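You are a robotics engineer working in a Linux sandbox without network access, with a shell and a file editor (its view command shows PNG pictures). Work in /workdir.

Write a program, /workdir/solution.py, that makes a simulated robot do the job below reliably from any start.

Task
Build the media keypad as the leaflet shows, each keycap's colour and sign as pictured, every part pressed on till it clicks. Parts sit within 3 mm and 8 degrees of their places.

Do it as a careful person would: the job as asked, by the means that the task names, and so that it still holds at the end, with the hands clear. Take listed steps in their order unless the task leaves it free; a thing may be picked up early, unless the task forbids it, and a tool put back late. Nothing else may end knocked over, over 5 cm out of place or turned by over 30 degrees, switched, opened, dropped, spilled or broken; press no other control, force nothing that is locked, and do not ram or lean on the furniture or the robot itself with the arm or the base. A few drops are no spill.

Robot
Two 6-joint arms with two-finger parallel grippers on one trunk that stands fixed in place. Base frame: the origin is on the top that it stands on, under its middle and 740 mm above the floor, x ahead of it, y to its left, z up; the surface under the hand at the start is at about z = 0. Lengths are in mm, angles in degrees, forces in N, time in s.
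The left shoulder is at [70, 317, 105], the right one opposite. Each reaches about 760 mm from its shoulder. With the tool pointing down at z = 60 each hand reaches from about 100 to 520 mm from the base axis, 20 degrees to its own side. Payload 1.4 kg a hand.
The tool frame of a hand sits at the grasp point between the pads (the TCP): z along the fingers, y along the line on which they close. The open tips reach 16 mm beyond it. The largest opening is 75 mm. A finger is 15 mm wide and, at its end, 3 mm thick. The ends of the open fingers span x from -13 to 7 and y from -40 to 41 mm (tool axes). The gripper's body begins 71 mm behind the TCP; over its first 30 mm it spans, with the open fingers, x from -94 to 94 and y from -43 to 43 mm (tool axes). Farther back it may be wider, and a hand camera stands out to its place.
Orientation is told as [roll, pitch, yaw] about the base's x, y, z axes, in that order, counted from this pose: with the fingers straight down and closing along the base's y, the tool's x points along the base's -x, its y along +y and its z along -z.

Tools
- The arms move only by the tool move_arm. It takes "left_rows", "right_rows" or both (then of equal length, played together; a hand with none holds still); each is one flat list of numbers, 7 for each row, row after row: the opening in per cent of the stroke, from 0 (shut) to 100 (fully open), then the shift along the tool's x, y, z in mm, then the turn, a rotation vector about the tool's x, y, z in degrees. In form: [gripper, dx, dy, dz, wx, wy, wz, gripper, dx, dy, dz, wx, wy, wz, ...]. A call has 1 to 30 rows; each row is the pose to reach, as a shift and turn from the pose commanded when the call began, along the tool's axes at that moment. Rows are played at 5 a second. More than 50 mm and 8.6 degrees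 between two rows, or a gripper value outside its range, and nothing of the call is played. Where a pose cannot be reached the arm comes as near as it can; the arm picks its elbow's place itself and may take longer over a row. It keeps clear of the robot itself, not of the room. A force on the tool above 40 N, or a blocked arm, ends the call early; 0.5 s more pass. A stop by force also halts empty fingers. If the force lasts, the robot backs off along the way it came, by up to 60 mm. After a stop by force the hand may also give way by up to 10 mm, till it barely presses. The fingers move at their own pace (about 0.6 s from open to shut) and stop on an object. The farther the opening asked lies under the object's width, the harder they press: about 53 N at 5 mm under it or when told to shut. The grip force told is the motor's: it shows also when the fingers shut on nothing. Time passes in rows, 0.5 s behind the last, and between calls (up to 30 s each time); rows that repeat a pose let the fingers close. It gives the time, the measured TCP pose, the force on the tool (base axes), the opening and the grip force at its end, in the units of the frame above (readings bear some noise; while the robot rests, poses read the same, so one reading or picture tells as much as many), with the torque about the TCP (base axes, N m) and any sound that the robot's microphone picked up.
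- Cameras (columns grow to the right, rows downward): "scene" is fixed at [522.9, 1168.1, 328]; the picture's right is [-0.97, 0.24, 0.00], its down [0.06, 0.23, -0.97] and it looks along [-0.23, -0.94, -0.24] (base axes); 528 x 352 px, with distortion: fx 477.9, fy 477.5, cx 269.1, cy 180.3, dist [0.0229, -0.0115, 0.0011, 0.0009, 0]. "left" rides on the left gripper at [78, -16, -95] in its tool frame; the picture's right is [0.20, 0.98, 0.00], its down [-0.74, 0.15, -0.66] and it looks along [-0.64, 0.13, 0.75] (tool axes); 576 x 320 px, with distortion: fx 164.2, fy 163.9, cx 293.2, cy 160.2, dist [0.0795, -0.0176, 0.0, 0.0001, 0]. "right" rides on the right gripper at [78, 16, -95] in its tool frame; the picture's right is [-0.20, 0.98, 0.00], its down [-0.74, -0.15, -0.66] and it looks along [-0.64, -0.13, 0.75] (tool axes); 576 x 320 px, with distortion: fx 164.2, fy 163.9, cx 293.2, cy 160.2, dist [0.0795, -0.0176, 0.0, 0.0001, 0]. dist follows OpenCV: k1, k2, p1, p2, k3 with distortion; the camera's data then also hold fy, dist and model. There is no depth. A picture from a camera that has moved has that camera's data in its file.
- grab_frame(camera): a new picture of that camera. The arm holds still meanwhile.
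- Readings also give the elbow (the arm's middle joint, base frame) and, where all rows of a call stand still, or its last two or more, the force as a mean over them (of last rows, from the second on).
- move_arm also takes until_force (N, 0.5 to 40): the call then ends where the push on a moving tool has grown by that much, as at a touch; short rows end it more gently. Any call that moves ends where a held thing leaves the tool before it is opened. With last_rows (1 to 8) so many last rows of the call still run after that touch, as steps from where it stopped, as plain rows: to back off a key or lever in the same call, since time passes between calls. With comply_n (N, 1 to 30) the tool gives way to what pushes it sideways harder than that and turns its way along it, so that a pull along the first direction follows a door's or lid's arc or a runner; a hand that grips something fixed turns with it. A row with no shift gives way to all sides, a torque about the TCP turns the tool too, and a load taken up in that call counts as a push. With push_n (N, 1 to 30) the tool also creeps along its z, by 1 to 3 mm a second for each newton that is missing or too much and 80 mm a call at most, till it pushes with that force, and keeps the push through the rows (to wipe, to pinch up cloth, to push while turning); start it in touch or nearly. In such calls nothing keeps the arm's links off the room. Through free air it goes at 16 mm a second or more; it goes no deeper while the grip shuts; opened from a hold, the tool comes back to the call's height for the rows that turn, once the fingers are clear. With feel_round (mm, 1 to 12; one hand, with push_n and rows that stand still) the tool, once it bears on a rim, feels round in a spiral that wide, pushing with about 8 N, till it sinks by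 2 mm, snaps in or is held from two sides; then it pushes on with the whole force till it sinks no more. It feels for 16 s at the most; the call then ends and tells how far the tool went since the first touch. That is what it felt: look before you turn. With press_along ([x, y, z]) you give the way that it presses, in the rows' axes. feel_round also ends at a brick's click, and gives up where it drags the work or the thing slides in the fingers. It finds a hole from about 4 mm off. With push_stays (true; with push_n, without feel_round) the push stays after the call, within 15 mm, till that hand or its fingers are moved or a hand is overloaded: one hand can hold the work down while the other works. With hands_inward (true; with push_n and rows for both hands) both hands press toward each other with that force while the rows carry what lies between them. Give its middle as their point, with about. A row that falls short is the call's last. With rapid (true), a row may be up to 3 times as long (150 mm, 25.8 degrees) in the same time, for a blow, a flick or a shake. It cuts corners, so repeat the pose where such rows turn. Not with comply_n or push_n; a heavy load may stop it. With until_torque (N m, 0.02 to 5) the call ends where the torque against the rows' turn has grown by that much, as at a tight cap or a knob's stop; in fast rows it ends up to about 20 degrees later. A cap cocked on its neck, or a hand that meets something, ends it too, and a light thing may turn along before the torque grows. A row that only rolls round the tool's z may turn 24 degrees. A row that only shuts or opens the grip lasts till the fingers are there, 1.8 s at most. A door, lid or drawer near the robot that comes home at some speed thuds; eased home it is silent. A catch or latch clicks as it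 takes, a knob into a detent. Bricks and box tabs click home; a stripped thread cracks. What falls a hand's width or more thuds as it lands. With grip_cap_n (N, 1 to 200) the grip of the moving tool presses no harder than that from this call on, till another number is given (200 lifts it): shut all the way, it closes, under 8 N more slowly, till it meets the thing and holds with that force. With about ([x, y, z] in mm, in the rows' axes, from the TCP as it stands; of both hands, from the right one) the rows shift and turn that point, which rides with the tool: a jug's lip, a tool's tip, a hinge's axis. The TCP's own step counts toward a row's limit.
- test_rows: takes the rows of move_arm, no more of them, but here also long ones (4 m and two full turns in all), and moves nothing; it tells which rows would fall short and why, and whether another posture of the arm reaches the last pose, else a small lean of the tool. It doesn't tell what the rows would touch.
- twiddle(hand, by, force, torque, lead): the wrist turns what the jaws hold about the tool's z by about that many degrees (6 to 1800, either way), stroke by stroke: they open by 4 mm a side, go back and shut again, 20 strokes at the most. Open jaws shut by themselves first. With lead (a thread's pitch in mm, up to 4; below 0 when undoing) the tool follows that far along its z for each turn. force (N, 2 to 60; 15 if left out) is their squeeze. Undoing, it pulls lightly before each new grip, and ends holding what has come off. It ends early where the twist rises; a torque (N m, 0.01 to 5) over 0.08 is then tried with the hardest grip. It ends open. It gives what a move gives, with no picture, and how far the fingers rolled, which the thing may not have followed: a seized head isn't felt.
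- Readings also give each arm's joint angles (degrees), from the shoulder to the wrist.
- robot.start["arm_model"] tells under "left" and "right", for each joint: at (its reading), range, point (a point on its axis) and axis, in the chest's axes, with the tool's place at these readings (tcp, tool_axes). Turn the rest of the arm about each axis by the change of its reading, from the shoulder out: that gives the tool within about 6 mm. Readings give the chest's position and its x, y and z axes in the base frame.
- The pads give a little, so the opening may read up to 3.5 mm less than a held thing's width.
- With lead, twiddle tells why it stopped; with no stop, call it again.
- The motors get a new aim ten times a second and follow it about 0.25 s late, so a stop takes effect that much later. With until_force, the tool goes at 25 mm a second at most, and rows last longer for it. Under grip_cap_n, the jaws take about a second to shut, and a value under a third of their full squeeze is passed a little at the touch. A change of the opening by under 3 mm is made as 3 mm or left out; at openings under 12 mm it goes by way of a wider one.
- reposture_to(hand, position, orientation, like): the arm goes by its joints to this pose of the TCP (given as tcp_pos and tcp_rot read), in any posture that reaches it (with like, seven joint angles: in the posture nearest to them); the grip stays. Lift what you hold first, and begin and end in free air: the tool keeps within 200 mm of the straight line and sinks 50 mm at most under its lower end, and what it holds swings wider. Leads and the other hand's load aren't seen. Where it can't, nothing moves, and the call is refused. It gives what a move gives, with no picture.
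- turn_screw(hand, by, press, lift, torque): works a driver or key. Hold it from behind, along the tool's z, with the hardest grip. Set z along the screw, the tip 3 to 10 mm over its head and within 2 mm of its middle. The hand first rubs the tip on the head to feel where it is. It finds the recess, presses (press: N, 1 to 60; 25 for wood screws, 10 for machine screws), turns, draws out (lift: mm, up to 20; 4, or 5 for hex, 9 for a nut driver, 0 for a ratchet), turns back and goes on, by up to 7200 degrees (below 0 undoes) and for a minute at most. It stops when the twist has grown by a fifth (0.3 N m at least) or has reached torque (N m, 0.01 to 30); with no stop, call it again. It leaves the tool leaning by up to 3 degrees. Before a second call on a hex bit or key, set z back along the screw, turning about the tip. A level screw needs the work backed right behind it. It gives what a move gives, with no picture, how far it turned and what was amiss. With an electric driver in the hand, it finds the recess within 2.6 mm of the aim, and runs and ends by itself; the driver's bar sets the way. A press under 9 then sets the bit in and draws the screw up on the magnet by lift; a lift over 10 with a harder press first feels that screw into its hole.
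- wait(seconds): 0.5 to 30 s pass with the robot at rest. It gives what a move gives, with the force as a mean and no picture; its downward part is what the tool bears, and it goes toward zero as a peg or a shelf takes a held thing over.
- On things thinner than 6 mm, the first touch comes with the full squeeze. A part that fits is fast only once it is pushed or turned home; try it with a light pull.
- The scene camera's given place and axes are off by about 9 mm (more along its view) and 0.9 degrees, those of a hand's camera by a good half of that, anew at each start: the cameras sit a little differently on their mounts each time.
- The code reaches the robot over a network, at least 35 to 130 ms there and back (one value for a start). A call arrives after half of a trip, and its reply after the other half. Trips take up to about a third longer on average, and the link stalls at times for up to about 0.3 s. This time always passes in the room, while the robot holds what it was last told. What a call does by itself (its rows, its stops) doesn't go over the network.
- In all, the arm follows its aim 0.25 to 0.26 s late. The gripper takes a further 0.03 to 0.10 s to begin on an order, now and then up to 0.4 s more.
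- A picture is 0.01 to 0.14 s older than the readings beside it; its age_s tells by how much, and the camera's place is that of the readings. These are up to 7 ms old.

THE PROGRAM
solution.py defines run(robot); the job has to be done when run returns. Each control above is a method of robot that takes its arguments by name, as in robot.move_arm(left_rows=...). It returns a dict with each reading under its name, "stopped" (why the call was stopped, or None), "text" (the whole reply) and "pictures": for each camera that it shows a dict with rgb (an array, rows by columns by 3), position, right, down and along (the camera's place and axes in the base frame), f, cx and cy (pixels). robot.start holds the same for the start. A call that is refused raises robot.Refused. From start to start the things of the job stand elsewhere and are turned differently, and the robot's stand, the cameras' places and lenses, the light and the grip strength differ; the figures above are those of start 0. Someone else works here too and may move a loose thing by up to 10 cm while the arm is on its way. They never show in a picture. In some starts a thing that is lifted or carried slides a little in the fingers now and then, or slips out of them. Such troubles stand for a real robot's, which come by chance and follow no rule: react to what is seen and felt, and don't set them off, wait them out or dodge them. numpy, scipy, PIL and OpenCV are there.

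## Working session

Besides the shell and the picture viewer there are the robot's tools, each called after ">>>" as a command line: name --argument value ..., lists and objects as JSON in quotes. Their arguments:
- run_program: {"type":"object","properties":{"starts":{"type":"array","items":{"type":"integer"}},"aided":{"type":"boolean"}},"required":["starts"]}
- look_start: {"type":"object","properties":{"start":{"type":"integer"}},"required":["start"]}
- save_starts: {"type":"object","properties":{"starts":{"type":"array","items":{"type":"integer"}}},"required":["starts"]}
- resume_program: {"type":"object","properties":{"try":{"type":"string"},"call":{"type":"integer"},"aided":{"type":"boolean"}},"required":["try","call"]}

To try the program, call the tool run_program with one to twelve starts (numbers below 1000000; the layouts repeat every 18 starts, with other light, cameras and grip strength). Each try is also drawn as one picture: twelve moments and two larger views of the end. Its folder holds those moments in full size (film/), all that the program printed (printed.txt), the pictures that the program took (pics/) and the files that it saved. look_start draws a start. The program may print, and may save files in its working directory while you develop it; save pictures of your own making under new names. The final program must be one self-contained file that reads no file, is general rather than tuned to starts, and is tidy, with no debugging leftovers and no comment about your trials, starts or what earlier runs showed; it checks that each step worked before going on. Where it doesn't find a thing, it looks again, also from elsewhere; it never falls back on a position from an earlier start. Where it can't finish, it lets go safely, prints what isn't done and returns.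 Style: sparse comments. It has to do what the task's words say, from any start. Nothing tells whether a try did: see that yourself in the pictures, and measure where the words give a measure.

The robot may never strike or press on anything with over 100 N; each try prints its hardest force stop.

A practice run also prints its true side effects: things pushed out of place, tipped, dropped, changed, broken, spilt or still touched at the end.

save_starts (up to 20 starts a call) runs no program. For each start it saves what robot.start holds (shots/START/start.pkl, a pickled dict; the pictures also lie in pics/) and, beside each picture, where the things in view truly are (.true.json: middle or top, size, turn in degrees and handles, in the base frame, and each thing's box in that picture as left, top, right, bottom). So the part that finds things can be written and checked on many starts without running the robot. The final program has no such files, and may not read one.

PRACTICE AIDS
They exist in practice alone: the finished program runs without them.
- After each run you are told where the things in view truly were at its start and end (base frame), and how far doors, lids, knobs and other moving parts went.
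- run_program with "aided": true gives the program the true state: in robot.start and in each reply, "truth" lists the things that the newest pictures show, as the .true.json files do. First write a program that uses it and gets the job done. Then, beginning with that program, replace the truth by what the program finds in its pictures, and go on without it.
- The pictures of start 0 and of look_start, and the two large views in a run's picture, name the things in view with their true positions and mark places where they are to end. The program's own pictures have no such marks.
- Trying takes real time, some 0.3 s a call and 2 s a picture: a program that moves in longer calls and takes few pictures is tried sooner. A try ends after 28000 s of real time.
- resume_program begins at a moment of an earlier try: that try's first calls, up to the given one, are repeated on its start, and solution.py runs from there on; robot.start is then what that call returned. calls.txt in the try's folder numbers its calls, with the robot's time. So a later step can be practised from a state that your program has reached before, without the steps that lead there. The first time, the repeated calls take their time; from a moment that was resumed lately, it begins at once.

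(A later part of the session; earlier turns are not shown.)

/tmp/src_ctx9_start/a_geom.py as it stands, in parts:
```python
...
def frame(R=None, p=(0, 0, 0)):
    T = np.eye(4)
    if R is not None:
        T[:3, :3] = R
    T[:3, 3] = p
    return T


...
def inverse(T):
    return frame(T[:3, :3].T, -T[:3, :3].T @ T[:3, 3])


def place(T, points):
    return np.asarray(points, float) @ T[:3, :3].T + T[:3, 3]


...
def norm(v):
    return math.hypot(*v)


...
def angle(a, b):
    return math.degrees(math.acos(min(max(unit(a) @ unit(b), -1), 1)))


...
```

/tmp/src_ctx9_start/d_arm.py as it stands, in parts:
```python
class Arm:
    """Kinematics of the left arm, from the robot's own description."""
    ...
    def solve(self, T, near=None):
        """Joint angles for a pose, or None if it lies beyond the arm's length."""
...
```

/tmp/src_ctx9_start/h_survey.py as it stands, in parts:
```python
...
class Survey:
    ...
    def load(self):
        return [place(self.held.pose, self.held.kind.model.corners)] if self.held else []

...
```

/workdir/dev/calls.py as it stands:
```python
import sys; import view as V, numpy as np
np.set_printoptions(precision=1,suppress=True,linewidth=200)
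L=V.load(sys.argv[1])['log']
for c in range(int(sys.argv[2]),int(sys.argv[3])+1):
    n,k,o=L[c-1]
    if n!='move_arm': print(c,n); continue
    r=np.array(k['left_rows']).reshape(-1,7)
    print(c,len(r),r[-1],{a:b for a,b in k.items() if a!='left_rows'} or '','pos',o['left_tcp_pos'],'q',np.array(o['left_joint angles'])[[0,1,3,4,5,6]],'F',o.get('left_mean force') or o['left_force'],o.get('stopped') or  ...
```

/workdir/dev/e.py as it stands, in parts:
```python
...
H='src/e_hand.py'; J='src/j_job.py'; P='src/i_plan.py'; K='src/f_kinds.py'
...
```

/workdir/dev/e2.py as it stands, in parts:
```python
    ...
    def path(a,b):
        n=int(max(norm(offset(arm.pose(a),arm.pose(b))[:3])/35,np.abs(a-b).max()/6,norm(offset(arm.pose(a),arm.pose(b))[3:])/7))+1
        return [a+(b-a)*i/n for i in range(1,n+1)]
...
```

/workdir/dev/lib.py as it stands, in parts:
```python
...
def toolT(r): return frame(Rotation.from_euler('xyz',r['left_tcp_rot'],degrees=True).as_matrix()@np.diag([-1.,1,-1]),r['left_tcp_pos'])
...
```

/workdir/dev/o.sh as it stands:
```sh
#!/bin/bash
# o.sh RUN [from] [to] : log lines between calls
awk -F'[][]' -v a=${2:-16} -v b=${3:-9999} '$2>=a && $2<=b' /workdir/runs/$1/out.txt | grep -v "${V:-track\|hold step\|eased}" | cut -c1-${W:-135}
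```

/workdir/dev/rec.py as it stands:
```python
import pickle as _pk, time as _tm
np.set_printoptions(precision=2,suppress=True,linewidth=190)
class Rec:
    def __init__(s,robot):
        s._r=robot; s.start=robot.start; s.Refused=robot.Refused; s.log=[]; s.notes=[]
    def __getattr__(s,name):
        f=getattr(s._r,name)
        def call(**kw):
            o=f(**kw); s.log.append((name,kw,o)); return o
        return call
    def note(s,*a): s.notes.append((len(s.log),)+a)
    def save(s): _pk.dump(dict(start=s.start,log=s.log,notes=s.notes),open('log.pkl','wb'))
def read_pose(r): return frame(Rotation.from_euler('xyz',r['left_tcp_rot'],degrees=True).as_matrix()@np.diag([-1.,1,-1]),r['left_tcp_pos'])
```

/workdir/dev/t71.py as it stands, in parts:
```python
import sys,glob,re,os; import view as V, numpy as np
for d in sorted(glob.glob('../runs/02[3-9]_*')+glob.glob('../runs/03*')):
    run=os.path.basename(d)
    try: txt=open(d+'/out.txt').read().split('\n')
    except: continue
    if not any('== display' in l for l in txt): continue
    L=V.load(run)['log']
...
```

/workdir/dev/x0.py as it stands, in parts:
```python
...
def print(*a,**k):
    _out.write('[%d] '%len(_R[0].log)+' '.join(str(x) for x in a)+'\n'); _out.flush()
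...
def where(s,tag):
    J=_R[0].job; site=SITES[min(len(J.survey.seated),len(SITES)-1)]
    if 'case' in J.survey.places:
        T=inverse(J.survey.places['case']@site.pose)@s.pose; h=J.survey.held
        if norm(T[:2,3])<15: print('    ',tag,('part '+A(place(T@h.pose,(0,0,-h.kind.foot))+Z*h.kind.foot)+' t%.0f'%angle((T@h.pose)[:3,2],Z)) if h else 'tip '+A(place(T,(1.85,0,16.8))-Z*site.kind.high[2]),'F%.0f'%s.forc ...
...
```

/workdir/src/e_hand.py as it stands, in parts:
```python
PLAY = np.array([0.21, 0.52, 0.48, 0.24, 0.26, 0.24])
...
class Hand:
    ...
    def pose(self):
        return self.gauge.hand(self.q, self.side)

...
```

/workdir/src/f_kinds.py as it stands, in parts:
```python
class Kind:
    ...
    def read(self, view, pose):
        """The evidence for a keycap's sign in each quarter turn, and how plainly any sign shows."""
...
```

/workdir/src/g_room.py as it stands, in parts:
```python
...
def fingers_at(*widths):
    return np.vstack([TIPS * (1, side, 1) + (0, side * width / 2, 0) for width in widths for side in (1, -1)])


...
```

```bash
cd /workdir && V="eased" W=130 dev/o.sh 032_start157 55 290 | grep -v "sink part" 
```

```text
[55]    !! None snap F [-0.2 -0.5 15.1] w 0.0
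[55]      push 20 tip [0.1 0.8 -2.6] F15
[58]   press True snap
[59] == switch 2 t 117 cpu 27
[63]    track holder [0.3 -0.5 0.0 -0.1] mis 10
[63]   examine [516.7 388.4 8.1] y49 t0 m0.70 fl(0, False) lean0 moved 0.8 key sw[517 391 8] y48 t0;
[63]   grasp c1.0 p7 sk0 o25 cov27 drop 4.6 r465
[66]   feel -0.2 F7
[74]    hold step [-0.5 0.3 0.0] [0.0 0.1 -0.0] at [0.9 0.3 12.3] w 14.4 sure True
[78]    track case [-0.1 -0.7 -0.0 -0.1] mis 15
[78]    hold step [0.1 0.3 -0.1] [0.1 0.1 -0.0] at [1.0 0.6 12.2] w 14.4 sure True
[83]      settled part [-0.6 -8.7 8.9] t0 F-1
[86]   touch off True [1.4 -0.3 -1.7]
[88]    track case [0.1 0.5 -0.0 -0.0] mis 13
[88]    hold step [-0.1 0.3 -0.0] [0.1 0.2 -0.0] at [2.2 0.3 10.6] w 14.4 sure True
[90]      settled part [0.7 0.7 7.7] t0 F-0
[92]      wiggled part [-0.1 0.5 5.1] t2 F6
[92]   offer 5.4 
[95]    track case [0.3 -0.5 0.0 0.1] mis 15
[95]    hold step [-0.0 0.2 -0.0] [0.0 0.1 0.1] at [2.2 0.2 10.6] w 14.4 sure True
[98]      settled part [1.3 0.6 8.0] t0 F0
[100]      wiggled part [-0.6 0.4 5.3] t2 F6
[100]   offer 5.5 
[103]    track case [-0.4 0.5 0.0 -0.0] mis 14
[103]    hold step [-0.1 0.2 -0.0] [0.1 0.0 -0.0] at [2.2 0.2 10.6] w 14.4 sure True
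[108]      settled part [-0.1 0.2 9.0] t1 F2
[110]      wiggled part [-1.1 -0.1 5.4] t2 F9
[110]   offer 6.0 
[113]    track case [-0.1 -0.4 0.0 -0.2] mis 14
[113]    hold step [-0.1 0.4 -0.0] [0.1 0.2 0.1] at [2.2 0.3 10.6] w 14.4 sure True
[116]      settled part [2.2 0.6 9.5] t1 F-1
[118]      wiggled part [2.1 1.0 6.0] t2 F7
[118]   offer 6.2 
[121]    track case [0.2 0.1 0.0 0.3] mis 14
[121]    hold step [-0.0 0.2 -0.0] [0.1 0.1 0.1] at [2.3 0.2 10.6] w 14.4 sure True
[123]      settled part [1.1 1.7 9.0] t0 F-1
[125]      wiggled part [0.5 1.7 5.7] t1 F8
[125]   offer 6.1 
[128]    track case [-0.1 -0.2 0.0 -0.1] mis 15
[128]    hold step [-0.1 0.2 -0.0] [0.1 0.1 0.1] at [2.2 0.2 10.6] w 14.4 sure True
[130]      settled part [1.3 -0.7 8.2] t0 F0
[132]      wiggled part [-0.2 -0.7 4.9] t2 F6
[132]   offer 5.2 
[135]    track case [-0.2 0.3 -0.0 -0.0] mis 14
[135]    hold step [-0.0 0.2 -0.0] [0.1 0.1 -0.1] at [2.3 0.2 10.6] w 14.4 sure True
[138]      settled part [-1.4 0.4 8.1] t0 F1
[140]      wiggled part [-1.0 0.4 5.3] t2 F7
[140]   offer 5.9 
[143]    track case [0.1 -0.2 0.0 0.0] mis 13
[143]    hold step [-0.1 0.4 -0.0] [0.1 0.1 0.0] at [2.2 0.3 10.6] w 14.4 sure True
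[145]      settled part [3.1 0.2 9.2] t1 F-0
[147]      wiggled part [2.4 0.5 5.9] t1 F8
[147]   offer 6.1 
[148]   put down at [320 450] tilt hand 7 part 0
[152]   feel -0.3 F7
[159]   examine [321.6 450.6 8.0] y30 t1 m0.74 fl(0, False) lean0 moved 1.9 key sw[323 452 8] y119 t0;
[159]   grasp c0.4 p0 sk0 o25 cov28 drop 5.3 r301
[162]   feel -0.9 F7
[170]    hold step [-0.3 0.3 -0.0] [0.1 0.3 0.1] at [2.3 0.4 16.0] w 14.4 sure True
[173]    track case [-0.1 0.2 0.2 -0.0] mis 13
[173]    hold step [0.0 0.1 -0.0] [0.1 -0.0 -0.3] at [2.3 0.5 15.9] w 14.4 sure True
[176]      settled part [1.1 -8.1 9.7] t0 F-1
[179]   touch off True [1.5 -0.4 -1.9]
[181]    track case [0.0 -0.1 0.0 0.2] mis 15
[181]    hold step [-0.2 0.2 -0.0] [0.1 0.1 -0.1] at [3.6 0.2 14.0] w 14.4 sure True
[183]      settled part [0.7 0.6 9.0] t0 F-0
[184]   offer 1.4 
[190]      settled tip [1.3 0.7 4.7] F-1
[191]      sink tip [0.3 0.4 -0.5] F4
[191]   feel -1.0 F4
[192]    !! None snap F [0.7 -1.0 14.5] w 0.0
[192]      push 20 tip [0.8 0.5 -2.7] F14
[195]   press True snap
[196] == switch 3 t 313 cpu 37
[201]    track holder [2.2 -0.7 0.0 0.3] mis 9
[201]   examine [506.7 573.1 8.3] y107 t1 m0.80 fl(0, False) lean0 moved 2.2 key sw[509 574 8] y-163 t0;
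[201]   grasp c9.5 p7 sk8 o25 cov28 drop 2.2 r521
[210]   feel 0.7 F7
[219]    hold step [-0.2 -0.5 0.0] [-0.1 0.0 1.0] at [2.8 -0.6 16.4] w 14.4 sure True
[224]    track case [-0.2 -0.6 -0.1 -0.2] mis 15
[224]    hold step [-0.2 0.2 -0.0] [-0.2 0.0 1.1] at [2.6 -0.4 16.4] w 14.4 sure True
[227]      settled part [0.8 -8.7 8.8] t1 F-2
[229]   touch off True [0.7 -0.2 -0.8]
[231]    track case [-0.2 0.2 -0.0 0.1] mis 17
[231]    hold step [-0.2 0.2 -0.0] [-0.2 0.0 1.1] at [3.3 -0.5 15.5] w 14.4 sure True
[233]      settled part [1.2 0.3 9.0] t1 F1
[235]      wiggled part [0.3 -0.2 4.2] t1 F7
[235]   offer 4.6 
[238]    track case [0.3 0.1 -0.0 -0.1] mis 16
[238]    hold step [-0.2 0.3 -0.0] [-0.2 0.0 1.2] at [3.2 -0.5 15.5] w 14.4 sure True
[240]      settled part [1.0 0.7 8.1] t1 F0
[242]      wiggled part [-0.0 -0.1 4.3] t2 F8
[242]   offer 4.7 
[245]    track case [-0.1 0.5 0.0 0.1] mis 17
[245]    hold step [-0.2 0.3 -0.0] [-0.1 0.0 0.8] at [3.2 -0.5 15.5] w 14.4 sure True
[246]      settled part [-0.1 0.3 8.8] t0 F1
[248]      wiggled part [-0.0 -0.1 4.3] t2 F8
[248]   offer 4.8 
[251]    track case [-0.1 -0.1 0.0 0.1] mis 17
[251]    hold step [-0.2 0.4 -0.0] [-0.1 0.1 1.0] at [3.2 -0.4 15.5] w 14.4 sure True
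[253]      settled part [1.7 0.7 8.9] t0 F-1
[255]      wiggled part [0.2 -0.1 4.3] t2 F8
[255]   offer 4.6 
[258]    track case [0.3 -0.1 0.0 -0.0] mis 17
[258]    hold step [-0.2 0.3 -0.0] [-0.1 0.0 0.9] at [3.2 -0.4 15.5] w 14.4 sure True
[262]      settled part [0.8 1.6 8.1] t1 F-0
[264]      wiggled part [-0.2 1.2 4.3] t2 F8
[264]   offer 4.8 
[267]    track case [-0.5 -0.2 0.0 -0.0] mis 17
[267]    hold step [-0.2 0.3 -0.0] [-0.2 0.0 1.1] at [3.2 -0.4 15.5] w 14.4 sure True
[268]      settled part [0.7 0.1 8.2] t0 F-0
[270]   offer 0.7 
[276]      settled tip [1.8 0.9 4.1] F-1
[277]      sink tip [1.1 0.8 -0.3] F4
[277]   feel -0.8 F4
[278]    !! None snap F [-0.1 -0.4 14.9] w 0.0
[278]      push 20 tip [1.2 0.7 -2.4] F15
[280]   press True snap
[281] == switch 4 t 450 cpu 44
[286]    track holder [-1.0 1.1 0.0 -0.3] mis 10
[286]   examine [563.9 556.5 8.2] y77 t1 m0.63 fl(0, False) lean0 moved 1.3 key sw[566 557 8] y73 t0;
[286]   grasp c13.5 p40 sk14 o28 cov15 drop 3.8 r565
[290]   feel 1.6 F7
```

```bash
cd /workdir/dev && python calls.py 032_start157 63 75;  python calls.py 032_start157 208 219; cat ../src/i_plan.py
```

```text
63 grab_frame
64 6 [32.8 -1.6 -1.   2.2  0.4 -0.  -0.1]  pos [517.0, 393.6, 41.3] q [ -8.9  49.5  52.2  73.6  85.5 -52.6] F [1.48, 0.11, 0.06]  
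65 4 [32.8 -5.2 -2.4  3.3 -0.1 -0.8  1.2]  pos [518.6, 391.1, 38.1] q [ -8.7  49.   53.8  71.9  85.1 -53. ] F [2.93, 0.6, 0.38]  
66 12 [32.8  6.1 -2.3 37.6  0.8  0.6 -0.1]  pos [519.7, 391.0, 16.9] q [ -8.6  48.8  58.9  66.5  85.1 -53. ] F [3.28, 0.75, 6.87]  
67 7 [ 32.8  -4.9   2.5 -26.9  -0.4  -0.3   0. ]  pos [519.3, 391.0, 27.9] q [ -8.6  49.3  55.6  70.   85.2 -53. ] F [-0.86, -0.03, -0.63]  
68 4 [32.8  0.4  0.8  5.3  0.3  0.  -0.3]  pos [521.7, 391.6, 29.8] q [ -8.7  49.7  54.5  70.4  85.  -53. ] F [-3.46, -0.44, -0.43]  
69 4 [32.8  5.1 -2.9  8.4  1.1  1.2 -0.3]  pos [519.8, 391.9, 24.0] q [ -8.8  50.4  54.5  70.5  85.  -53. ] F [0.12, -0.4, 0.51]  
70 4 [32.8  2.4 -1.8  3.1  0.6  0.4 -0.1]  pos [515.7, 391.3, 18.6] q [ -8.8  50.8  55.2  70.7  85.1 -53. ] F [-1.23, -0.32, 0.01]  
71 4 [ 32.8  -6.1   6.5 -11.8  -1.8  -1.3   0.2]  pos [522.2, 392.5, 27.4] q [ -8.8  50.7  53.1  71.2  85.  -53. ] F [-1.0, -0.01, -0.23]  
72 4 [32.8  4.3 -4.1  8.5  0.9  0.7 -0.1]  pos [517.4, 392.0, 17.9] q [ -8.8  50.7  55.3  70.2  85.  -53. ] F [1.21, 0.24, 0.3]  
73 6 [ 0.  -0.7  1.1 -2.1 -0.2 -0.2  0. ]  pos [517.0, 391.7, 18.9] q [ -8.8  50.8  55.1  70.5  85.  -53. ] F [-2.69, -0.19, -0.22]  
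74 grab_frame
75 10 [  0.   -4.4  -0.8 -45.8   0.5   0.4  -0.1]  pos [518.2, 391.4, 68.6] q [ -8.7  52.5  40.6  83.2  85.1 -53. ] F [-3.72, -0.71, -0.94]  
208 5 [ 33.9  -3.5  -4.9 -10.9   1.1  -0.7  -0.3]  pos [504.0, 573.0, 42.7] q [-34.8  53.4  45.7  68.3  94.   68.4] F [-2.87, -2.2, -1.02]  
209 5 [33.9  1.8  2.9  9.3 -1.   0.4 -0.8]  pos [503.3, 572.7, 36.2] q [-34.8  53.5  47.   67.3  93.9  68.6] F [0.95, 0.52, 0.52]  
210 13 [33.9  4.   5.1 27.8 -0.   0.   0. ]  pos [503.5, 572.3, 19.8] q [-34.8  52.4  52.8  62.   93.9  68.6] F [-0.46, 0.18, 6.54]  
211 7 [ 33.9  -4.9  -7.3 -28.8   0.4  -0.2  -0. ]  pos [503.7, 572.7, 34.5] q [-34.9  53.6  47.   67.2  93.8  68.8] F [-2.9, -1.86, -0.58]  
212 5 [33.9  1.1  0.7 10.9 -0.7  0.4 -0.3]  pos [504.1, 573.5, 26.4] q [-34.9  54.9  46.4  67.2  93.8  68.9] F [-1.18, -0.99, -0.1]  
213 5 [33.9  0.7  2.2  4.8 -0.5  0.2 -0.1]  pos [503.3, 573.2, 20.5] q [-34.9  55.6  46.4  67.2  93.8  69. ] F [-2.89, -1.72, -0.18]  
214 5 [33.9 -2.2 -3.2 -9.1  0.8 -0.3  0.1]  pos [505.4, 574.8, 25.6] q [-35.   55.8  45.   67.9  93.8  69.1] F [-0.97, -0.63, -0.15]  
215 5 [33.9  1.8  4.4  3.6 -1.   0.4  0. ]  pos [504.9, 574.6, 25.0] q [-35.   55.8  45.1  67.9  93.7  69.1] F [0.24, 0.06, 0.19]  
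216 5 [33.9  0.9  2.3  1.8 -0.6  0.3  0. ]  pos [503.6, 573.0, 23.6] q [-34.9  55.8  45.3  68.2  93.8  69.1] F [0.86, 0.57, 0.32]  
217 7 [ 0.  -1.6 -4.5 -6.3  1.1 -0.5 -0. ]  pos [503.4, 572.5, 23.8] q [-34.9  55.8  45.3  68.3  93.8  69.1] F [-1.22, -0.81, -0.07]  
218 6 [0. 0. 0. 0. 0. 0. 0.]  pos [503.4, 572.6, 23.8] q [-34.9  55.8  45.3  68.3  93.8  69.1] F [-1.2, -0.83, -0.04]  
219 grab_frame


def hand_frame(closing, pitch):
    """The hand's attitude that closes along a direction, pitched away from its camera."""
    down = unit(closing * closing[2] - Z)
    return frame(np.c_[cross(closing, down), closing, down]) @ spin(0, -pitch, 0)


PITCHES = (0, 7, -7, 14, -14, 21, -21, 28, -28, 34, -34, 40, 45, 50)
UPS = np.array([hand_frame(Y, pitch)[2, :3] for pitch in PITCHES[:-1]])


class Held:
    """A part between the fingers: its pose in the hand, and whether that is known well."""

    def __init__(self, kind, pose, sure=True, votes=0):
        self.kind, self.pose, self.sure, self.votes = kind, pose, sure, votes

    def reread(self, view):
        """Reads a keycap's sign again; true if it now seems to point another way."""
        if not self.kind.marks:
            return False
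        votes = self.votes + self.kind.read(view, view.hand @ self.pose)[0]
        self.votes, self.pose = np.roll(votes, -votes.argmax()), self.pose @ spin(0, 0, 90 * votes.argmax())
        return votes.argmax() > 0


class Grasp:
    def __init__(self, kind, core, faces, closing, pitch, aside):
        self.kind, self.core, self.faces, self.pitch = kind, core, faces, pitch
        self.width, self.skew = faces[1], angle(closing, core[:3, 1])
        attitude = hand_frame(closing, pitch)
        point = core[:3, 3] + Z * (kind.tips - faces[2] / 2 - abs(pitch) / 20) + cross(closing, -Z) * aside
        self.pose = shift(*point) @ attitude @ shift(-1.85 - 6 * np.clip(pitch / 30, -1, 1), 0, -16)
        self.align = np.r_[0, 0, 0, swing(core[:3, 1], closing)]

    def held(self, hand, pose):
        """The part's pose in the hand once the fingers have squared and centred it."""
        core = inverse(pose) @ self.core
        squared_core = inverse(hand) @ pose @ core
        squared_core = nudge(squared_core, np.r_[0, -squared_core[1, 3], 0, swing(squared_core[:3, 1], Y)])
        return squared_core @ inverse(core)

    def cover(self):
        """The area of a gripped face that lies on a pad."""
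        length, _, height = self.faces
        x, _, z = place(inverse(self.pose) @ self.core, FACE * (length, 0, height)).T
        return length * height * float(((z < 15.5) & (x < 7.5) & (x > z - 20)).mean())


FACE = box_points((-0.45, 0, -0.44), (0.45, 0, 0.44), (10, 1, 8))


class Planner:
    """Chooses grasps, ways into the case, and places to put a part down for a better grasp."""

    def __init__(self, survey):
        self.survey, self.room, self.hand = survey, survey.room, survey.hand
        self.failed, self.left = [], []

    def insertion(self, site, held):
        """The seated part's pose in the case that suits the hand best, or None."""
        options, load = [], [place(held, site.kind.model.corners)]
        for a in range(0, 360, 360 // site.kind.fold):
            way = site.pose @ spin(0, 0, a) @ inverse(held)
            pose, bare = (self.survey.places["case"] @ shift(*step) @ way for step in (0 * Z, site.bare - site.pose[:3, 3]))
            if (angle(way[:3, 2], -Z) < 18 and (abs(way[1, 1]) > 0.9 or site.at not in HOLES)
                    and self.room.reaches(pose, self.room.above(pose, load), self.room.above(bare, load))):
                options.append((abs(self.hand.joints(pose)[5]), a))
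        return site.pose @ spin(0, 0, min(options)[1]) if options else None

    def candidates(self, kind, pose, exact):
        round_part = kind.fold > 4
        for a in range(0, 360, 15 if round_part else 90):
            core = pose @ spin(0, 0, a) @ shift(0, 0, kind.core[2] / 2)
            faces, axis = np.array(kind.core)[[1, 0, 2] if a % 180 == 90 else [0, 1, 2]], core[:3, 1]
            slope = 90 - angle(axis, Z)
            twists = (0,) if exact or round_part and pose[2, 2] > 0.8 else (0, 14, -14, 27, -27)
            for twist, rise in itertools.product(twists, {slope} if exact else {slope, 0, 10, -10}):
                closing = turn(Z * (heading(axis) + twist)) @ turn(-Y * rise) @ X
                if abs(rise) < 32 and angle(closing, axis) < 30:
                    for pitch, aside in itertools.product(PITCHES, (0,) if exact else (0, 4, -4)):
                        grasp = Grasp(kind, core, faces, closing, pitch, aside)
                        grasp.inside = grasp.held(grasp.pose, pose)
                        left = math.degrees(math.acos(min((UPS @ grasp.inside[:3, :3] @ kind.home).max(), 1)))
                        grasp.direct = grasp.skew < 3 and not aside and angle(grasp.inside[:3, 2], -Z) < 15.5
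                        grasp.cost = (grasp.skew / 7 + abs(pitch) / 25 + abs(rise) / 15 + abs(aside) / 3
                                      + max(left - 10, 0) / 8 + 6 * (not grasp.direct))
                        yield grasp

    def weigh(self, grasp, site, pose, blocks):
        """Adds what the surroundings cost, lifting the grasp clear of them."""
        if not self.room.reaches(grasp.pose, self.room.above(grasp.pose)):
            return math.inf
        corners = place(inverse(grasp.pose) @ pose, grasp.kind.model.corners)
        nominal, options = grasp.pose, []
        for spare, aside, extra in ((4.5, 2.5, 0), (3, 1.8, 1.5), (2.2, 1.0, 4)):
            opening = 2 * (np.abs(corners[:, 1]).max() + spare)
            points = place(nominal, np.vstack([fingers_at(opening, (opening + grasp.width) / 2, grasp.width), BODY]))
            room = self.room.headroom(blocks, points, aside)
            lift = max(0.5 - room, 0)
            grasp.pose = shift(0, 0, lift) @ nominal
            cover = grasp.cover()
            edgy = self.room.headroom(blocks, place(nominal, fingers_at(opening)), -1) > room + 1
            if cover > 1.5:
                options.append((extra + max(22 - cover, 0) / 5 + 8 / cover + 2 * edgy, spare, opening, lift, None if edgy else room + lift))
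        if not options:
            return math.inf
        cost, grasp.spare, grasp.opening, lift, grasp.drop = min(options, key=lambda option: option[0])
        grasp.pose = shift(0, 0, lift) @ nominal
        if grasp.direct and self.insertion(site, grasp.held(grasp.pose, pose)) is None:
            cost += 6
        steps = [offset(grasp.pose, other) for other in self.failed]
        cost += 3 * sum(norm(step[:2]) < 12 and norm(step[3:]) < 12 for step in steps)
        q = self.hand.joints(grasp.pose)
        return grasp.cost + cost + max(12 - self.hand.arm.room(q), 0) / 8 + max(STRAIGHT + 10 - q[2], 0) / 15

    def grasp(self, site, pose, part=None, exact=False, like=None):
        """The best grasp of a part lying at a pose, or None."""
        blocks, queue = self.room.blocks(pose[:3, 3], part), []
        for number, grasp in enumerate(self.candidates(site.kind, pose, exact)):
            grasp.cost += 0 if like is None else min(norm(offset(grasp.pose, like.pose)[3:]) / 10, 2)
            heapq.heappush(queue, (grasp.cost, number, False, grasp))
        while queue and queue[0][0] < math.inf:
            _, number, weighed, grasp = heapq.heappop(queue)
            if not weighed:
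                grasp.cost = self.weigh(grasp, site, pose, blocks)
                heapq.heappush(queue, (grasp.cost, number, True, grasp))
            elif self.hand.clears(grasp.pose):
                return grasp
        return None

    def spots(self):
        """Free places on the table, the roomiest first."""
        root, options = self.room.arm.root, []
        green = 5 * cv2.distanceTransform(np.pad(np.uint8(self.survey.green > 0.5), (0, 1)), cv2.DIST_L2, 5)
        for reach, towards in itertools.product(range(220, 420, 20), range(-55, 70, 5)):
            spot = root + turn(Z * towards) @ X * reach
            free = min(gap(self.room.blocks(spot) + list(self.room.tall.values()), [spot + 2 * Z]), 60,
                       green[max(int(spot[0] / 5), 0), max(int(spot[1] / 5), 0)])
            if free > 25:
                tried = sum(norm((pose[:3, 3] - spot)[:2]) < 40 for pose in self.failed)
                options.append((abs(reach - 310) / 8 + norm(spot - self.hand.pose[:3, 3]) / 40 + 20 * tried - free, spot))
        chosen = []
        for _, spot in sorted(options, key=lambda option: option[0]):
            if all(norm(spot - other) > 60 for other in chosen):
                chosen.append(spot)
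        return chosen[:5]

    def put_down(self, site, held):
        """The hand's pose that leaves the part on the table as handy as can be."""
        kind, options = held.kind, []
        corners = place(held.pose, kind.model.corners)
        points = np.vstack([corners, fingers_at(self.hand.width, self.hand.width + 10)])
        for rank, spot in enumerate(self.spots()):
            blocks = self.room.blocks(spot)
            for yaw in (0, 30, -30, 60, -60, 90, -90):
                closing = turn(Z * (heading(spot - self.room.arm.root) + yaw)) @ Y
                attitudes = [hand_frame(closing, pitch) for pitch in PITCHES[:-1]]
                tried = 0
                for attitude in sorted(attitudes, key=lambda T: angle((T @ held.pose)[:3, :3] @ kind.home, Z)):
                    middle = kind.centre(attitude @ held.pose)
                    pose = shift(*(spot - middle)[:2], -place(attitude, points)[:, 2].min()) @ attitude
                    rest, doubt = kind.settled(pose @ held.pose)
                    if (tried < 2 and doubt < 1 and self.room.headroom(blocks, place(pose, BODY), 8) > 8
                            and self.room.headroom(blocks, place(pose, points), 8) > -0.1
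                            and self.room.reaches(pose, self.room.above(pose, [corners]))):
                        tried += 1
                        after = self.grasp(site, rest, exact=True)
                        again = sum(norm(offset(pose, other)[3:]) < 20 for other in self.left)
                        cost = rank + 5 * doubt + abs(yaw) / 60 + 2 * again + (after.cost if after else 30)
                        options.append((cost, pose, rest))
            if options and min(option[0] for option in options) < rank + 5:
                break
        if not options:
            raise Stuck("no free place to put a part down")
        return min(options, key=lambda option: option[0])[1:]
```

```bash
cd /workdir/dev && cat lib.py | head -60; sed -n 1,70p ../src/g_room.py
```

```text
import os; os.environ["OPENBLAS_NUM_THREADS"]="1"
import sys,pickle,time
sys.path.insert(0,'/workdir/dev')
import view as V
for f in ('a_geom','b_models','c_fit','d_arm','d_view','e_hand','f_kinds','f_things','g_room','h_survey','i_plan','j_job'): exec(open(f'/workdir/src/{f}.py').read(),globals())
np.set_printoptions(precision=2,suppress=True,linewidth=170)
cv2.setNumThreads(1)
_l={}

class PView:
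    def __init__(s,pic,pose=None):
        k=(pic['f'],pic['cx']); 
        if k not in _l: _l[k]=Lens(pic)
        s.lens=_l[k]; s.rgb=pic['rgb'].astype(np.float32)
        s.pose=frame(squared(np.c_[pic['right'],pic['down'],pic['along']]),pic['position']) if pose is None else pose
        s.valid=np.ones(s.lens.shape,np.float32); s.ground=s.valid.copy(); s.light=1.0
    def pixels(s,P): return s.lens.project(place(inverse(s.pose),P))
def toolT(r): return frame(Rotation.from_euler('xyz',r['left_tcp_rot'],degrees=True).as_matrix()@np.diag([-1.,1,-1]),r['left_tcp_pos'])
def show(fit,k=4,i=0):
    p=fit.patches[i]; m,w,dr,_,_=p.compare(fit.pose)
    im=np.hstack([p.rgb,dr*(0.3+0.7*w[...,None]),128+2*m*w[...,None]]).clip(0,255).astype(np.uint8)
    return cv2.resize(im[::-1,::-1],None,fx=k,fy=k,interpolation=cv2.INTER_NEAREST)
def calibrate(build,g,groups,poses,free,rounds=5,soft=30,sig=1.0,rot=0.05,every=3,P0=None):
    """groups: list of lists of views sharing one pose; build(g) or build(g,view)"""
    g=np.array(g,float); g0=g.copy(); poses=list(poses); n=len(free); P0=P0 or list(poses)
    B=(lambda g,k:build(g,k)) if build.__code__.co_argcount==2 else (lambda g,k:build(g))
    for it in range(rounds):
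        S=np.eye(n)/sig**2; b=(g0-g)[free]/sig**2; tot=0; back=[]
        for k,vs in enumerate(groups):
            H=np.zeros((n+6,n+6)); r=np.zeros(n+6)
            for v in vs:
                m=B(g,v); ms=[]
                for j in free:
                    gg=g.copy(); gg[j]+=0.1; ms.append(B(gg,v))
                p=Patch(v,m,poses[k],7); e,w,_,_,cl=p.compare(poses[k]); use=(w>0)&(cl<0.995)
                J=[]
                for mm in ms:
                    p.model=mm; J.append((e-p.compare(poses[k])[0])[use]/0.1)
                p.model=m
                for j in range(6):
                    h=0.1 if j<3 else 0.1*57/m.radius
                    J.append((e-p.compare(nudge(poses[k],np.eye(6)[j]*h))[0])[use]/h)
                J=np.stack(J,-1); er=(e[use]**2).sum(1)/soft**2; W=1/(1+er)/NOISE**2
                JW=(J*W[:,None,None]).reshape(-1,n+6); H+=JW.T@J.reshape(-1,n+6); r+=JW.T@e[use].ravel(); tot+=np.log1p(er).sum()
            K=np.diag([.05]*3+[rot]*3); r[n:]+=K@offset(P0[k],poses[k])
            Hi=np.linalg.inv(H[n:,n:]+K); S+=H[:n,:n]-H[:n,n:]@Hi@H[n:,:n]; b+=r[:n]-H[:n,n:]@Hi@r[n:]; back.append((Hi,H[n:,:n],r[n:]))
        d=np.linalg.solve(S+0.5*np.eye(n),b)*1.3; g[free]+=d
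        poses=[nudge(T,Hi@(1.3*r-Hc@d)) for T,(Hi,Hc,r) in zip(poses,back)]
        if it%every==0 or it==rounds-1: print(it,round(tot),g,flush=True)
    print('sd',np.sqrt(np.diag(np.linalg.inv(S))))
    return g,poses
def wire(v,m,T,k=4):
    im=cv2.resize(v.rgb.astype(np.uint8),None,fx=k,fy=k,interpolation=cv2.INTER_CUBIC)
    for p in m.pieces:
        u=(v.pixels(place(T,p.points))+.5)*k-.5
        for a,b in p.edges: cv2.line(im,tuple(u[a].astype(int)),tuple(u[b].astype(int)),(255,0,0) if p.paints[0]!='mask' else (0,0,255))
    return im[::-1,::-1]
exec(open('/workdir/dev/rec.py').read())
LAY=pickle.load(open('/workdir/dev/layouts.pkl','rb'))
def tr(s,name,z=0): return [shift(o[1],o[2],z)@spin(0,0,o[4]) for o in LAY[s%18] if o[0]==name]
def finger_points():
    """One finger's surface, with y counted outward from its pad."""
    points = []
    for z in (16.8, 13, 10, 7, 4, 0, -5, -12, -20, -30, -42, -52):
        back, front, inner, outer, rear = (np.interp(z, FINGER[:, 0], column) for column in FINGER.T[1:])
        for share in np.linspace(0, 1, 5 if z > 5 else 7):
            x = front + (back - front) * share
            points += [(x, inner, z), (x, outer + (rear + 1 - outer) * share, z)]
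    return np.array(points)


def box_points(low, high, counts):
    return np.array(list(itertools.product(*(np.linspace(*ends) for ends in zip(low, high, counts)))))


TIPS = finger_points()
BODY = np.vstack([box_points((-94, -43, -150), (-20, 43, -71), (3, 3, 3)),
                  box_points((-20, -60, -101), (30, 60, -66), (2, 4, 2)),
                  box_points((64, -30, -110), (94, -2, -80), (2, 2, 2)),
                  circle(-170, 120, n=8), circle(-240, 120, n=8)])
OUTLINE = np.vstack([BODY, box_points((-4, -20, 16), (8, 20, 16), (2, 2, 1)), oblong(-50, 72, 90, (-28, 0))])
HEADROOM = 50.0


def fingers_at(*widths):
    return np.vstack([TIPS * (1, side, 1) + (0, side * width / 2, 0) for width in widths for side in (1, -1)])


class Block:
    """A box that the hand keeps clear of."""

    def __init__(self, pose, low, high, margin=0.0):
        low, high = np.array(low, float), np.array(high, float)
        self.pose = pose @ shift(*(low + high) / 2)
        self.inward, self.half, self.margin = inverse(self.pose), (high - low) / 2, margin

    def gap(self, points):
        beyond = np.abs(place(self.inward, points)) - self.half
        return float((np.linalg.norm(np.maximum(beyond, 0), axis=1) + np.minimum(beyond.max(1), 0)).min()) - self.margin

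    def under(self, points, aside):
        """The height of an upright block, widened a little, beneath each point."""
        within = (np.abs(place(self.inward, points))[:, :2] < self.half[:2] + aside).all(1)
        return within * (self.pose[2, 3] + self.half[2])


def prism(points):
    (x, y), (w, d), yaw = cv2.minAreaRect(np.float32(points[:, :2]))
    return Block(shift(x, y, 0) @ spin(0, 0, yaw), (-w / 2, -d / 2, 0), (w / 2, d / 2, points[:, 2].max()))


def gap(blocks, points):
    return min(block.gap(points) for block in blocks)


class Room:
    """What stands on the table, and the ways past it."""

    def __init__(self, hand):
        self.hand, self.arm, self.low, self.parts = hand, hand.arm, {}, []
        self.tall = {"pole": Block(np.eye(4), (-1, -1, 0), (1, 1, 600), 52),
                     "base": Block(shift(*self.arm.root), (-1, -1, 0), (1, 1, 165), 66)}
        self.dice = np.random.default_rng(0)

    def allows(self, q, pose, slack=0.0):
        return (self.arm.room(q) > 4 - slack / 3 and 14 - slack < q[2] < 147 + slack / 2
                and gap(self.tall.values(), place(pose, OUTLINE)) > -slack)

    def reaches(self, *poses):
        return all(self.allows(self.hand.joints(pose), pose) for pose in poses)
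```

```bash
cd /workdir/dev && cat > t72.py <<'E'
from lib import *
import glob,re
for d in sorted(glob.glob('../runs/029_*')+glob.glob('../runs/03*')):
    run=os.path.basename(d)
    try: txt=open(d+'/out.txt').read().split('\n')
    except: continue
    if not any('== display' in l for l in txt): continue
    D=V.load(run); st=[(n[0],n[2]) for n in D['notes'] if n[1]=='state']
    on=False; out=[]; snap=''
    for l in txt:
        if '== display' in l: on=True
        if '== knob' in l: on=False
        if not on or not l.startswith('['): continue
        c=int(l[1:l.index(']')])
        if 'snap F' in l: snap='SNAP'
        if 'settled part' in l: c0=c
        if 'offer' in l:
            s=[x for k,x in st if k<=c0][-1]; H=s['held'][1]
            P=place(inverse(H),fingers_at(s['width']))
            tt=[t['tilt'] for n,k,o in D['log'][:c0] if n=='grab_frame' for t in o['truth'] if 'disp' in t['name']][-1]
            out.append('(tips %.1f p%.0f x%.1f tilt%d %s)'%(P[:,2].min(),angle(H[:3,2],-Z),P[P[:,2].argmin(),1],tt,snap))
    print(run,' '.join(out))
E
python t72.py
```

```text
029_start145 (tips 0.3 p11 x7.0 tilt1 SNAP)
029_start146 (tips -0.7 p13 x7.1 tilt3 SNAP)
029_start148 (tips 3.7 p9 x-1.4 tilt3 SNAP)
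030_start147 (tips -1.1 p10 x8.2 tilt2 SNAP)
030_start149 (tips 0.5 p11 x9.6 tilt2 SNAP)
030_start150 
030_start155 (tips 0.2 p3 x-1.3 tilt4 SNAP)
030_start160 (tips 1.2 p4 x6.3 tilt4 ) (tips 1.2 p4 x6.3 tilt2 ) (tips 1.2 p4 x6.3 tilt3 ) (tips 1.2 p4 x6.3 tilt3 ) (tips 1.2 p4 x6.3 tilt2 SNAP)
031_start150 (tips 0.6 p13 x5.3 tilt2 SNAP)
031_start151 (tips -0.3 p11 x9.2 tilt0 )
031_start162 (tips 2.4 p13 x7.1 tilt4 ) (tips 2.4 p13 x7.1 tilt5 SNAP)
031_start170 (tips 2.5 p10 x8.9 tilt1 SNAP)
031_start171 (tips 2.1 p14 x-11.6 tilt1 SNAP)
031_start172 (tips 1.3 p9 x7.0 tilt2 SNAP)
031_start174 (tips 1.1 p15 x-6.9 tilt2 SNAP)
031_start177 (tips 4.6 p1 x10.7 tilt0 SNAP)
031_start179 (tips -0.3 p7 x8.6 tilt2 SNAP)
032_start157 (tips -0.4 p13 x7.8 tilt3 ) (tips -0.4 p13 x7.8 tilt4 SNAP)
032_start158 (tips -0.8 p14 x7.2 tilt4 )
032_start177 (tips 4.7 p1 x10.7 tilt1 ) (tips 4.7 p1 x10.7 tilt1 SNAP)
032_start181 (tips 1.4 p11 x6.3 tilt1 SNAP)
032_start182 (tips 1.3 p10 x6.5 tilt2 SNAP)
032_start183 (tips 0.7 p7 x8.0 tilt5 ) (tips 0.6 p7 x7.9 tilt5 )
```

```bash
cd /workdir/dev && cat > t73.py <<'E'
import view as V, numpy as np, glob, os, re
F=[]; T=[]
for d in sorted(glob.glob('../runs/03*')):
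    run=os.path.basename(d); L=V.load(run)['log']
    for l in open(d+'/out.txt'):
        m=re.match(r'\[(\d+)\]\s+(offer \S+ $|touch off|TUG.*)',l.rstrip('\n'))
        if not m: continue
        c=int(m[1])
        if m[2].startswith('TUG'):
            print(run,c,m[2],[(o.get('left_mean force') or o['left_force'])[2] for n,k,o in L[c-5:c] if n=='move_arm']); continue
        n,k,o=L[c] if m[2].startswith('offer') else L[c-1]
        if n=='move_arm':
            f=(o.get('left_mean force') or o['left_force'])[2]; (F if m[2].startswith('offer') else T).append(f)
            if f<-1.8: print(run,c,m[2],f)
for X in F,T: print(len(X),np.percentile(X,[0,1,5,25,50,75,95,100]))
E
python t73.py
```

```text
031_start151 453 TUG False [4.07, 0.97, -0.65]
031_start151 473 TUG False [3.53, 0.88, -0.95]
031_start151 489 TUG False [4.49, 1.59, -0.43]
031_start151 618 TUG True [1.26, -3.18, -1.47]
031_start162 448 TUG False [5.62, 2.31, -0.94]
031_start162 462 TUG False [5.04, 1.37, -0.81]
031_start162 477 TUG False [4.94, 1.73, -0.79]
031_start171 507 TUG False [8.26, 0.92, -1.0]
031_start177 668 TUG True [2.18, -0.89, 0.65]
032_start158 674 TUG True [2.21, -3.27, 3.15]
032_start183 758 offer 5.1  -3.28
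032_start183 791 TUG True [2.98, -3.52, 0.44]
197 [-3.28   -1.2108 -1.032  -0.48    0.51    1.23    2.382   3.74  ]
197 [-1.61   -1.4612 -1.274  -1.06   -0.88   -0.67   -0.428  -0.1   ]
```

```bash
cd /workdir/dev && cat > t74.py <<'E'
from lib import *
import glob
R=[]
for d in sorted(glob.glob('../runs/03[12]*')):
    run=os.path.basename(d); D=V.load(run); arm=Arm(D['start']); prev=None; pd=np.zeros(6)
    for n,k,o in D['log']:
        if n!='move_arm': continue
        rough=np.array(o['left_joint angles'])[Arm.JOINTS]; q=arm.solve(toolT(o),rough)
        if q is None or np.abs(q-rough).max()>1: q=rough
        F=(o.get('left_mean force') or o['left_force'])[2]
        rows=np.array(k['left_rows']).reshape(-1,7)
        if prev is not None:
            dq=q-prev[0]
            if F<2.2 and prev[1]<2.2 and norm(rows[-1,1:4])<25 and rows[-1,0]==prev[2] and len(k)==1:
                T=arm.pose(prev[0])@frame(Rotation.from_rotvec(rows[-1,4:],degrees=True).as_matrix(),rows[-1,1:4]); c=arm.solve(T,prev[0])
                if c is not None:
                    nm=len(np.unique(rows,axis=0))
                    R.append(np.r_[prev[0][2],nm,c-prev[0],dq,pd])
            pd=np.where(np.abs(dq)>.15,np.sign(dq),0)
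        prev=(q,F,rows[-1,0])
R=np.array(R); np.save('/tmp/R.npy',R); print(len(R))
for j in (1,2,3):
  for lo,hi in ((0,45),(45,62),(62,85),(85,150)):
    s=''
    for nm in (1,2):
      for rev in (1,0):
        m=(R[:,0]>=lo)&(R[:,0]<hi)&((R[:,1]==1) if nm==1 else (R[:,1]>1))&(R[:,14+j]*np.sign(R[:,2+j])==(-1 if rev else 1))&(np.abs(R[:,2+j])>(2*PLAY[j] if rev else .15))
        e=(R[m,2+j]-R[m,8+j])*np.sign(R[m,2+j])-2*PLAY[j]*rev
        s+=' | %s %s n%3d %5.2f±%.2f'%('step' if nm==1 else 'ramp','rev' if rev else 'fwd',m.sum(),e.mean() if m.any() else 0,e.std() if m.any() else 0)
    print('J%d'%(j+1),lo,hi,s)
E
python t74.py
```

```text
3022
J2 0 45  | step rev n  4  0.31±0.27 | step fwd n 16  0.24±0.40 | ramp rev n 38  0.77±3.21 | ramp fwd n 19  1.00±2.78
J2 45 62  | step rev n 14  0.20±0.16 | step fwd n 86  0.08±0.35 | ramp rev n 24  0.20±0.37 | ramp fwd n 17 -0.01±0.45
J2 62 85  | step rev n  9  0.35±0.34 | step fwd n 36  0.04±0.34 | ramp rev n 11  0.32±0.51 | ramp fwd n 16  0.04±0.30
J2 85 150  | step rev n156  0.02±0.35 | step fwd n376 -0.01±0.28 | ramp rev n 99  0.15±0.41 | ramp fwd n115  0.04±0.30
J3 0 45  | step rev n  7 -0.53±0.57 | step fwd n  8  0.39±0.90 | ramp rev n 36  0.23±1.20 | ramp fwd n 26  2.69±9.72
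J3 45 62  | step rev n 40 -0.20±0.70 | step fwd n 92  0.03±0.52 | ramp rev n 29 -0.19±0.65 | ramp fwd n 20  0.13±0.86
J3 62 85  | step rev n 31  0.03±0.44 | step fwd n 75 -0.00±0.36 | ramp rev n 22  0.10±0.36 | ramp fwd n  9  0.14±0.65
J3 85 150  | step rev n126  0.11±0.32 | step fwd n425 -0.01±0.27 | ramp rev n 89  0.08±0.32 | ramp fwd n137  0.03±0.40
J4 0 45  | step rev n  9 -0.28±0.60 | step fwd n 15  0.32±0.48 | ramp rev n 35  0.94±3.16 | ramp fwd n 24  0.96±2.53
J4 45 62  | step rev n 51 -0.06±0.46 | step fwd n110  0.07±0.40 | ramp rev n 28  0.18±0.63 | ramp fwd n 20  0.07±0.45
J4 62 85  | step rev n 54  0.06±0.33 | step fwd n115  0.02±0.31 | ramp rev n 24  0.18±0.30 | ramp fwd n 10  0.18±0.55
J4 85 150  | step rev n344  0.08±0.27 | step fwd n709  0.02±0.22 | ramp rev n 64  0.23±0.26 | ramp fwd n165  0.04±0.37
```

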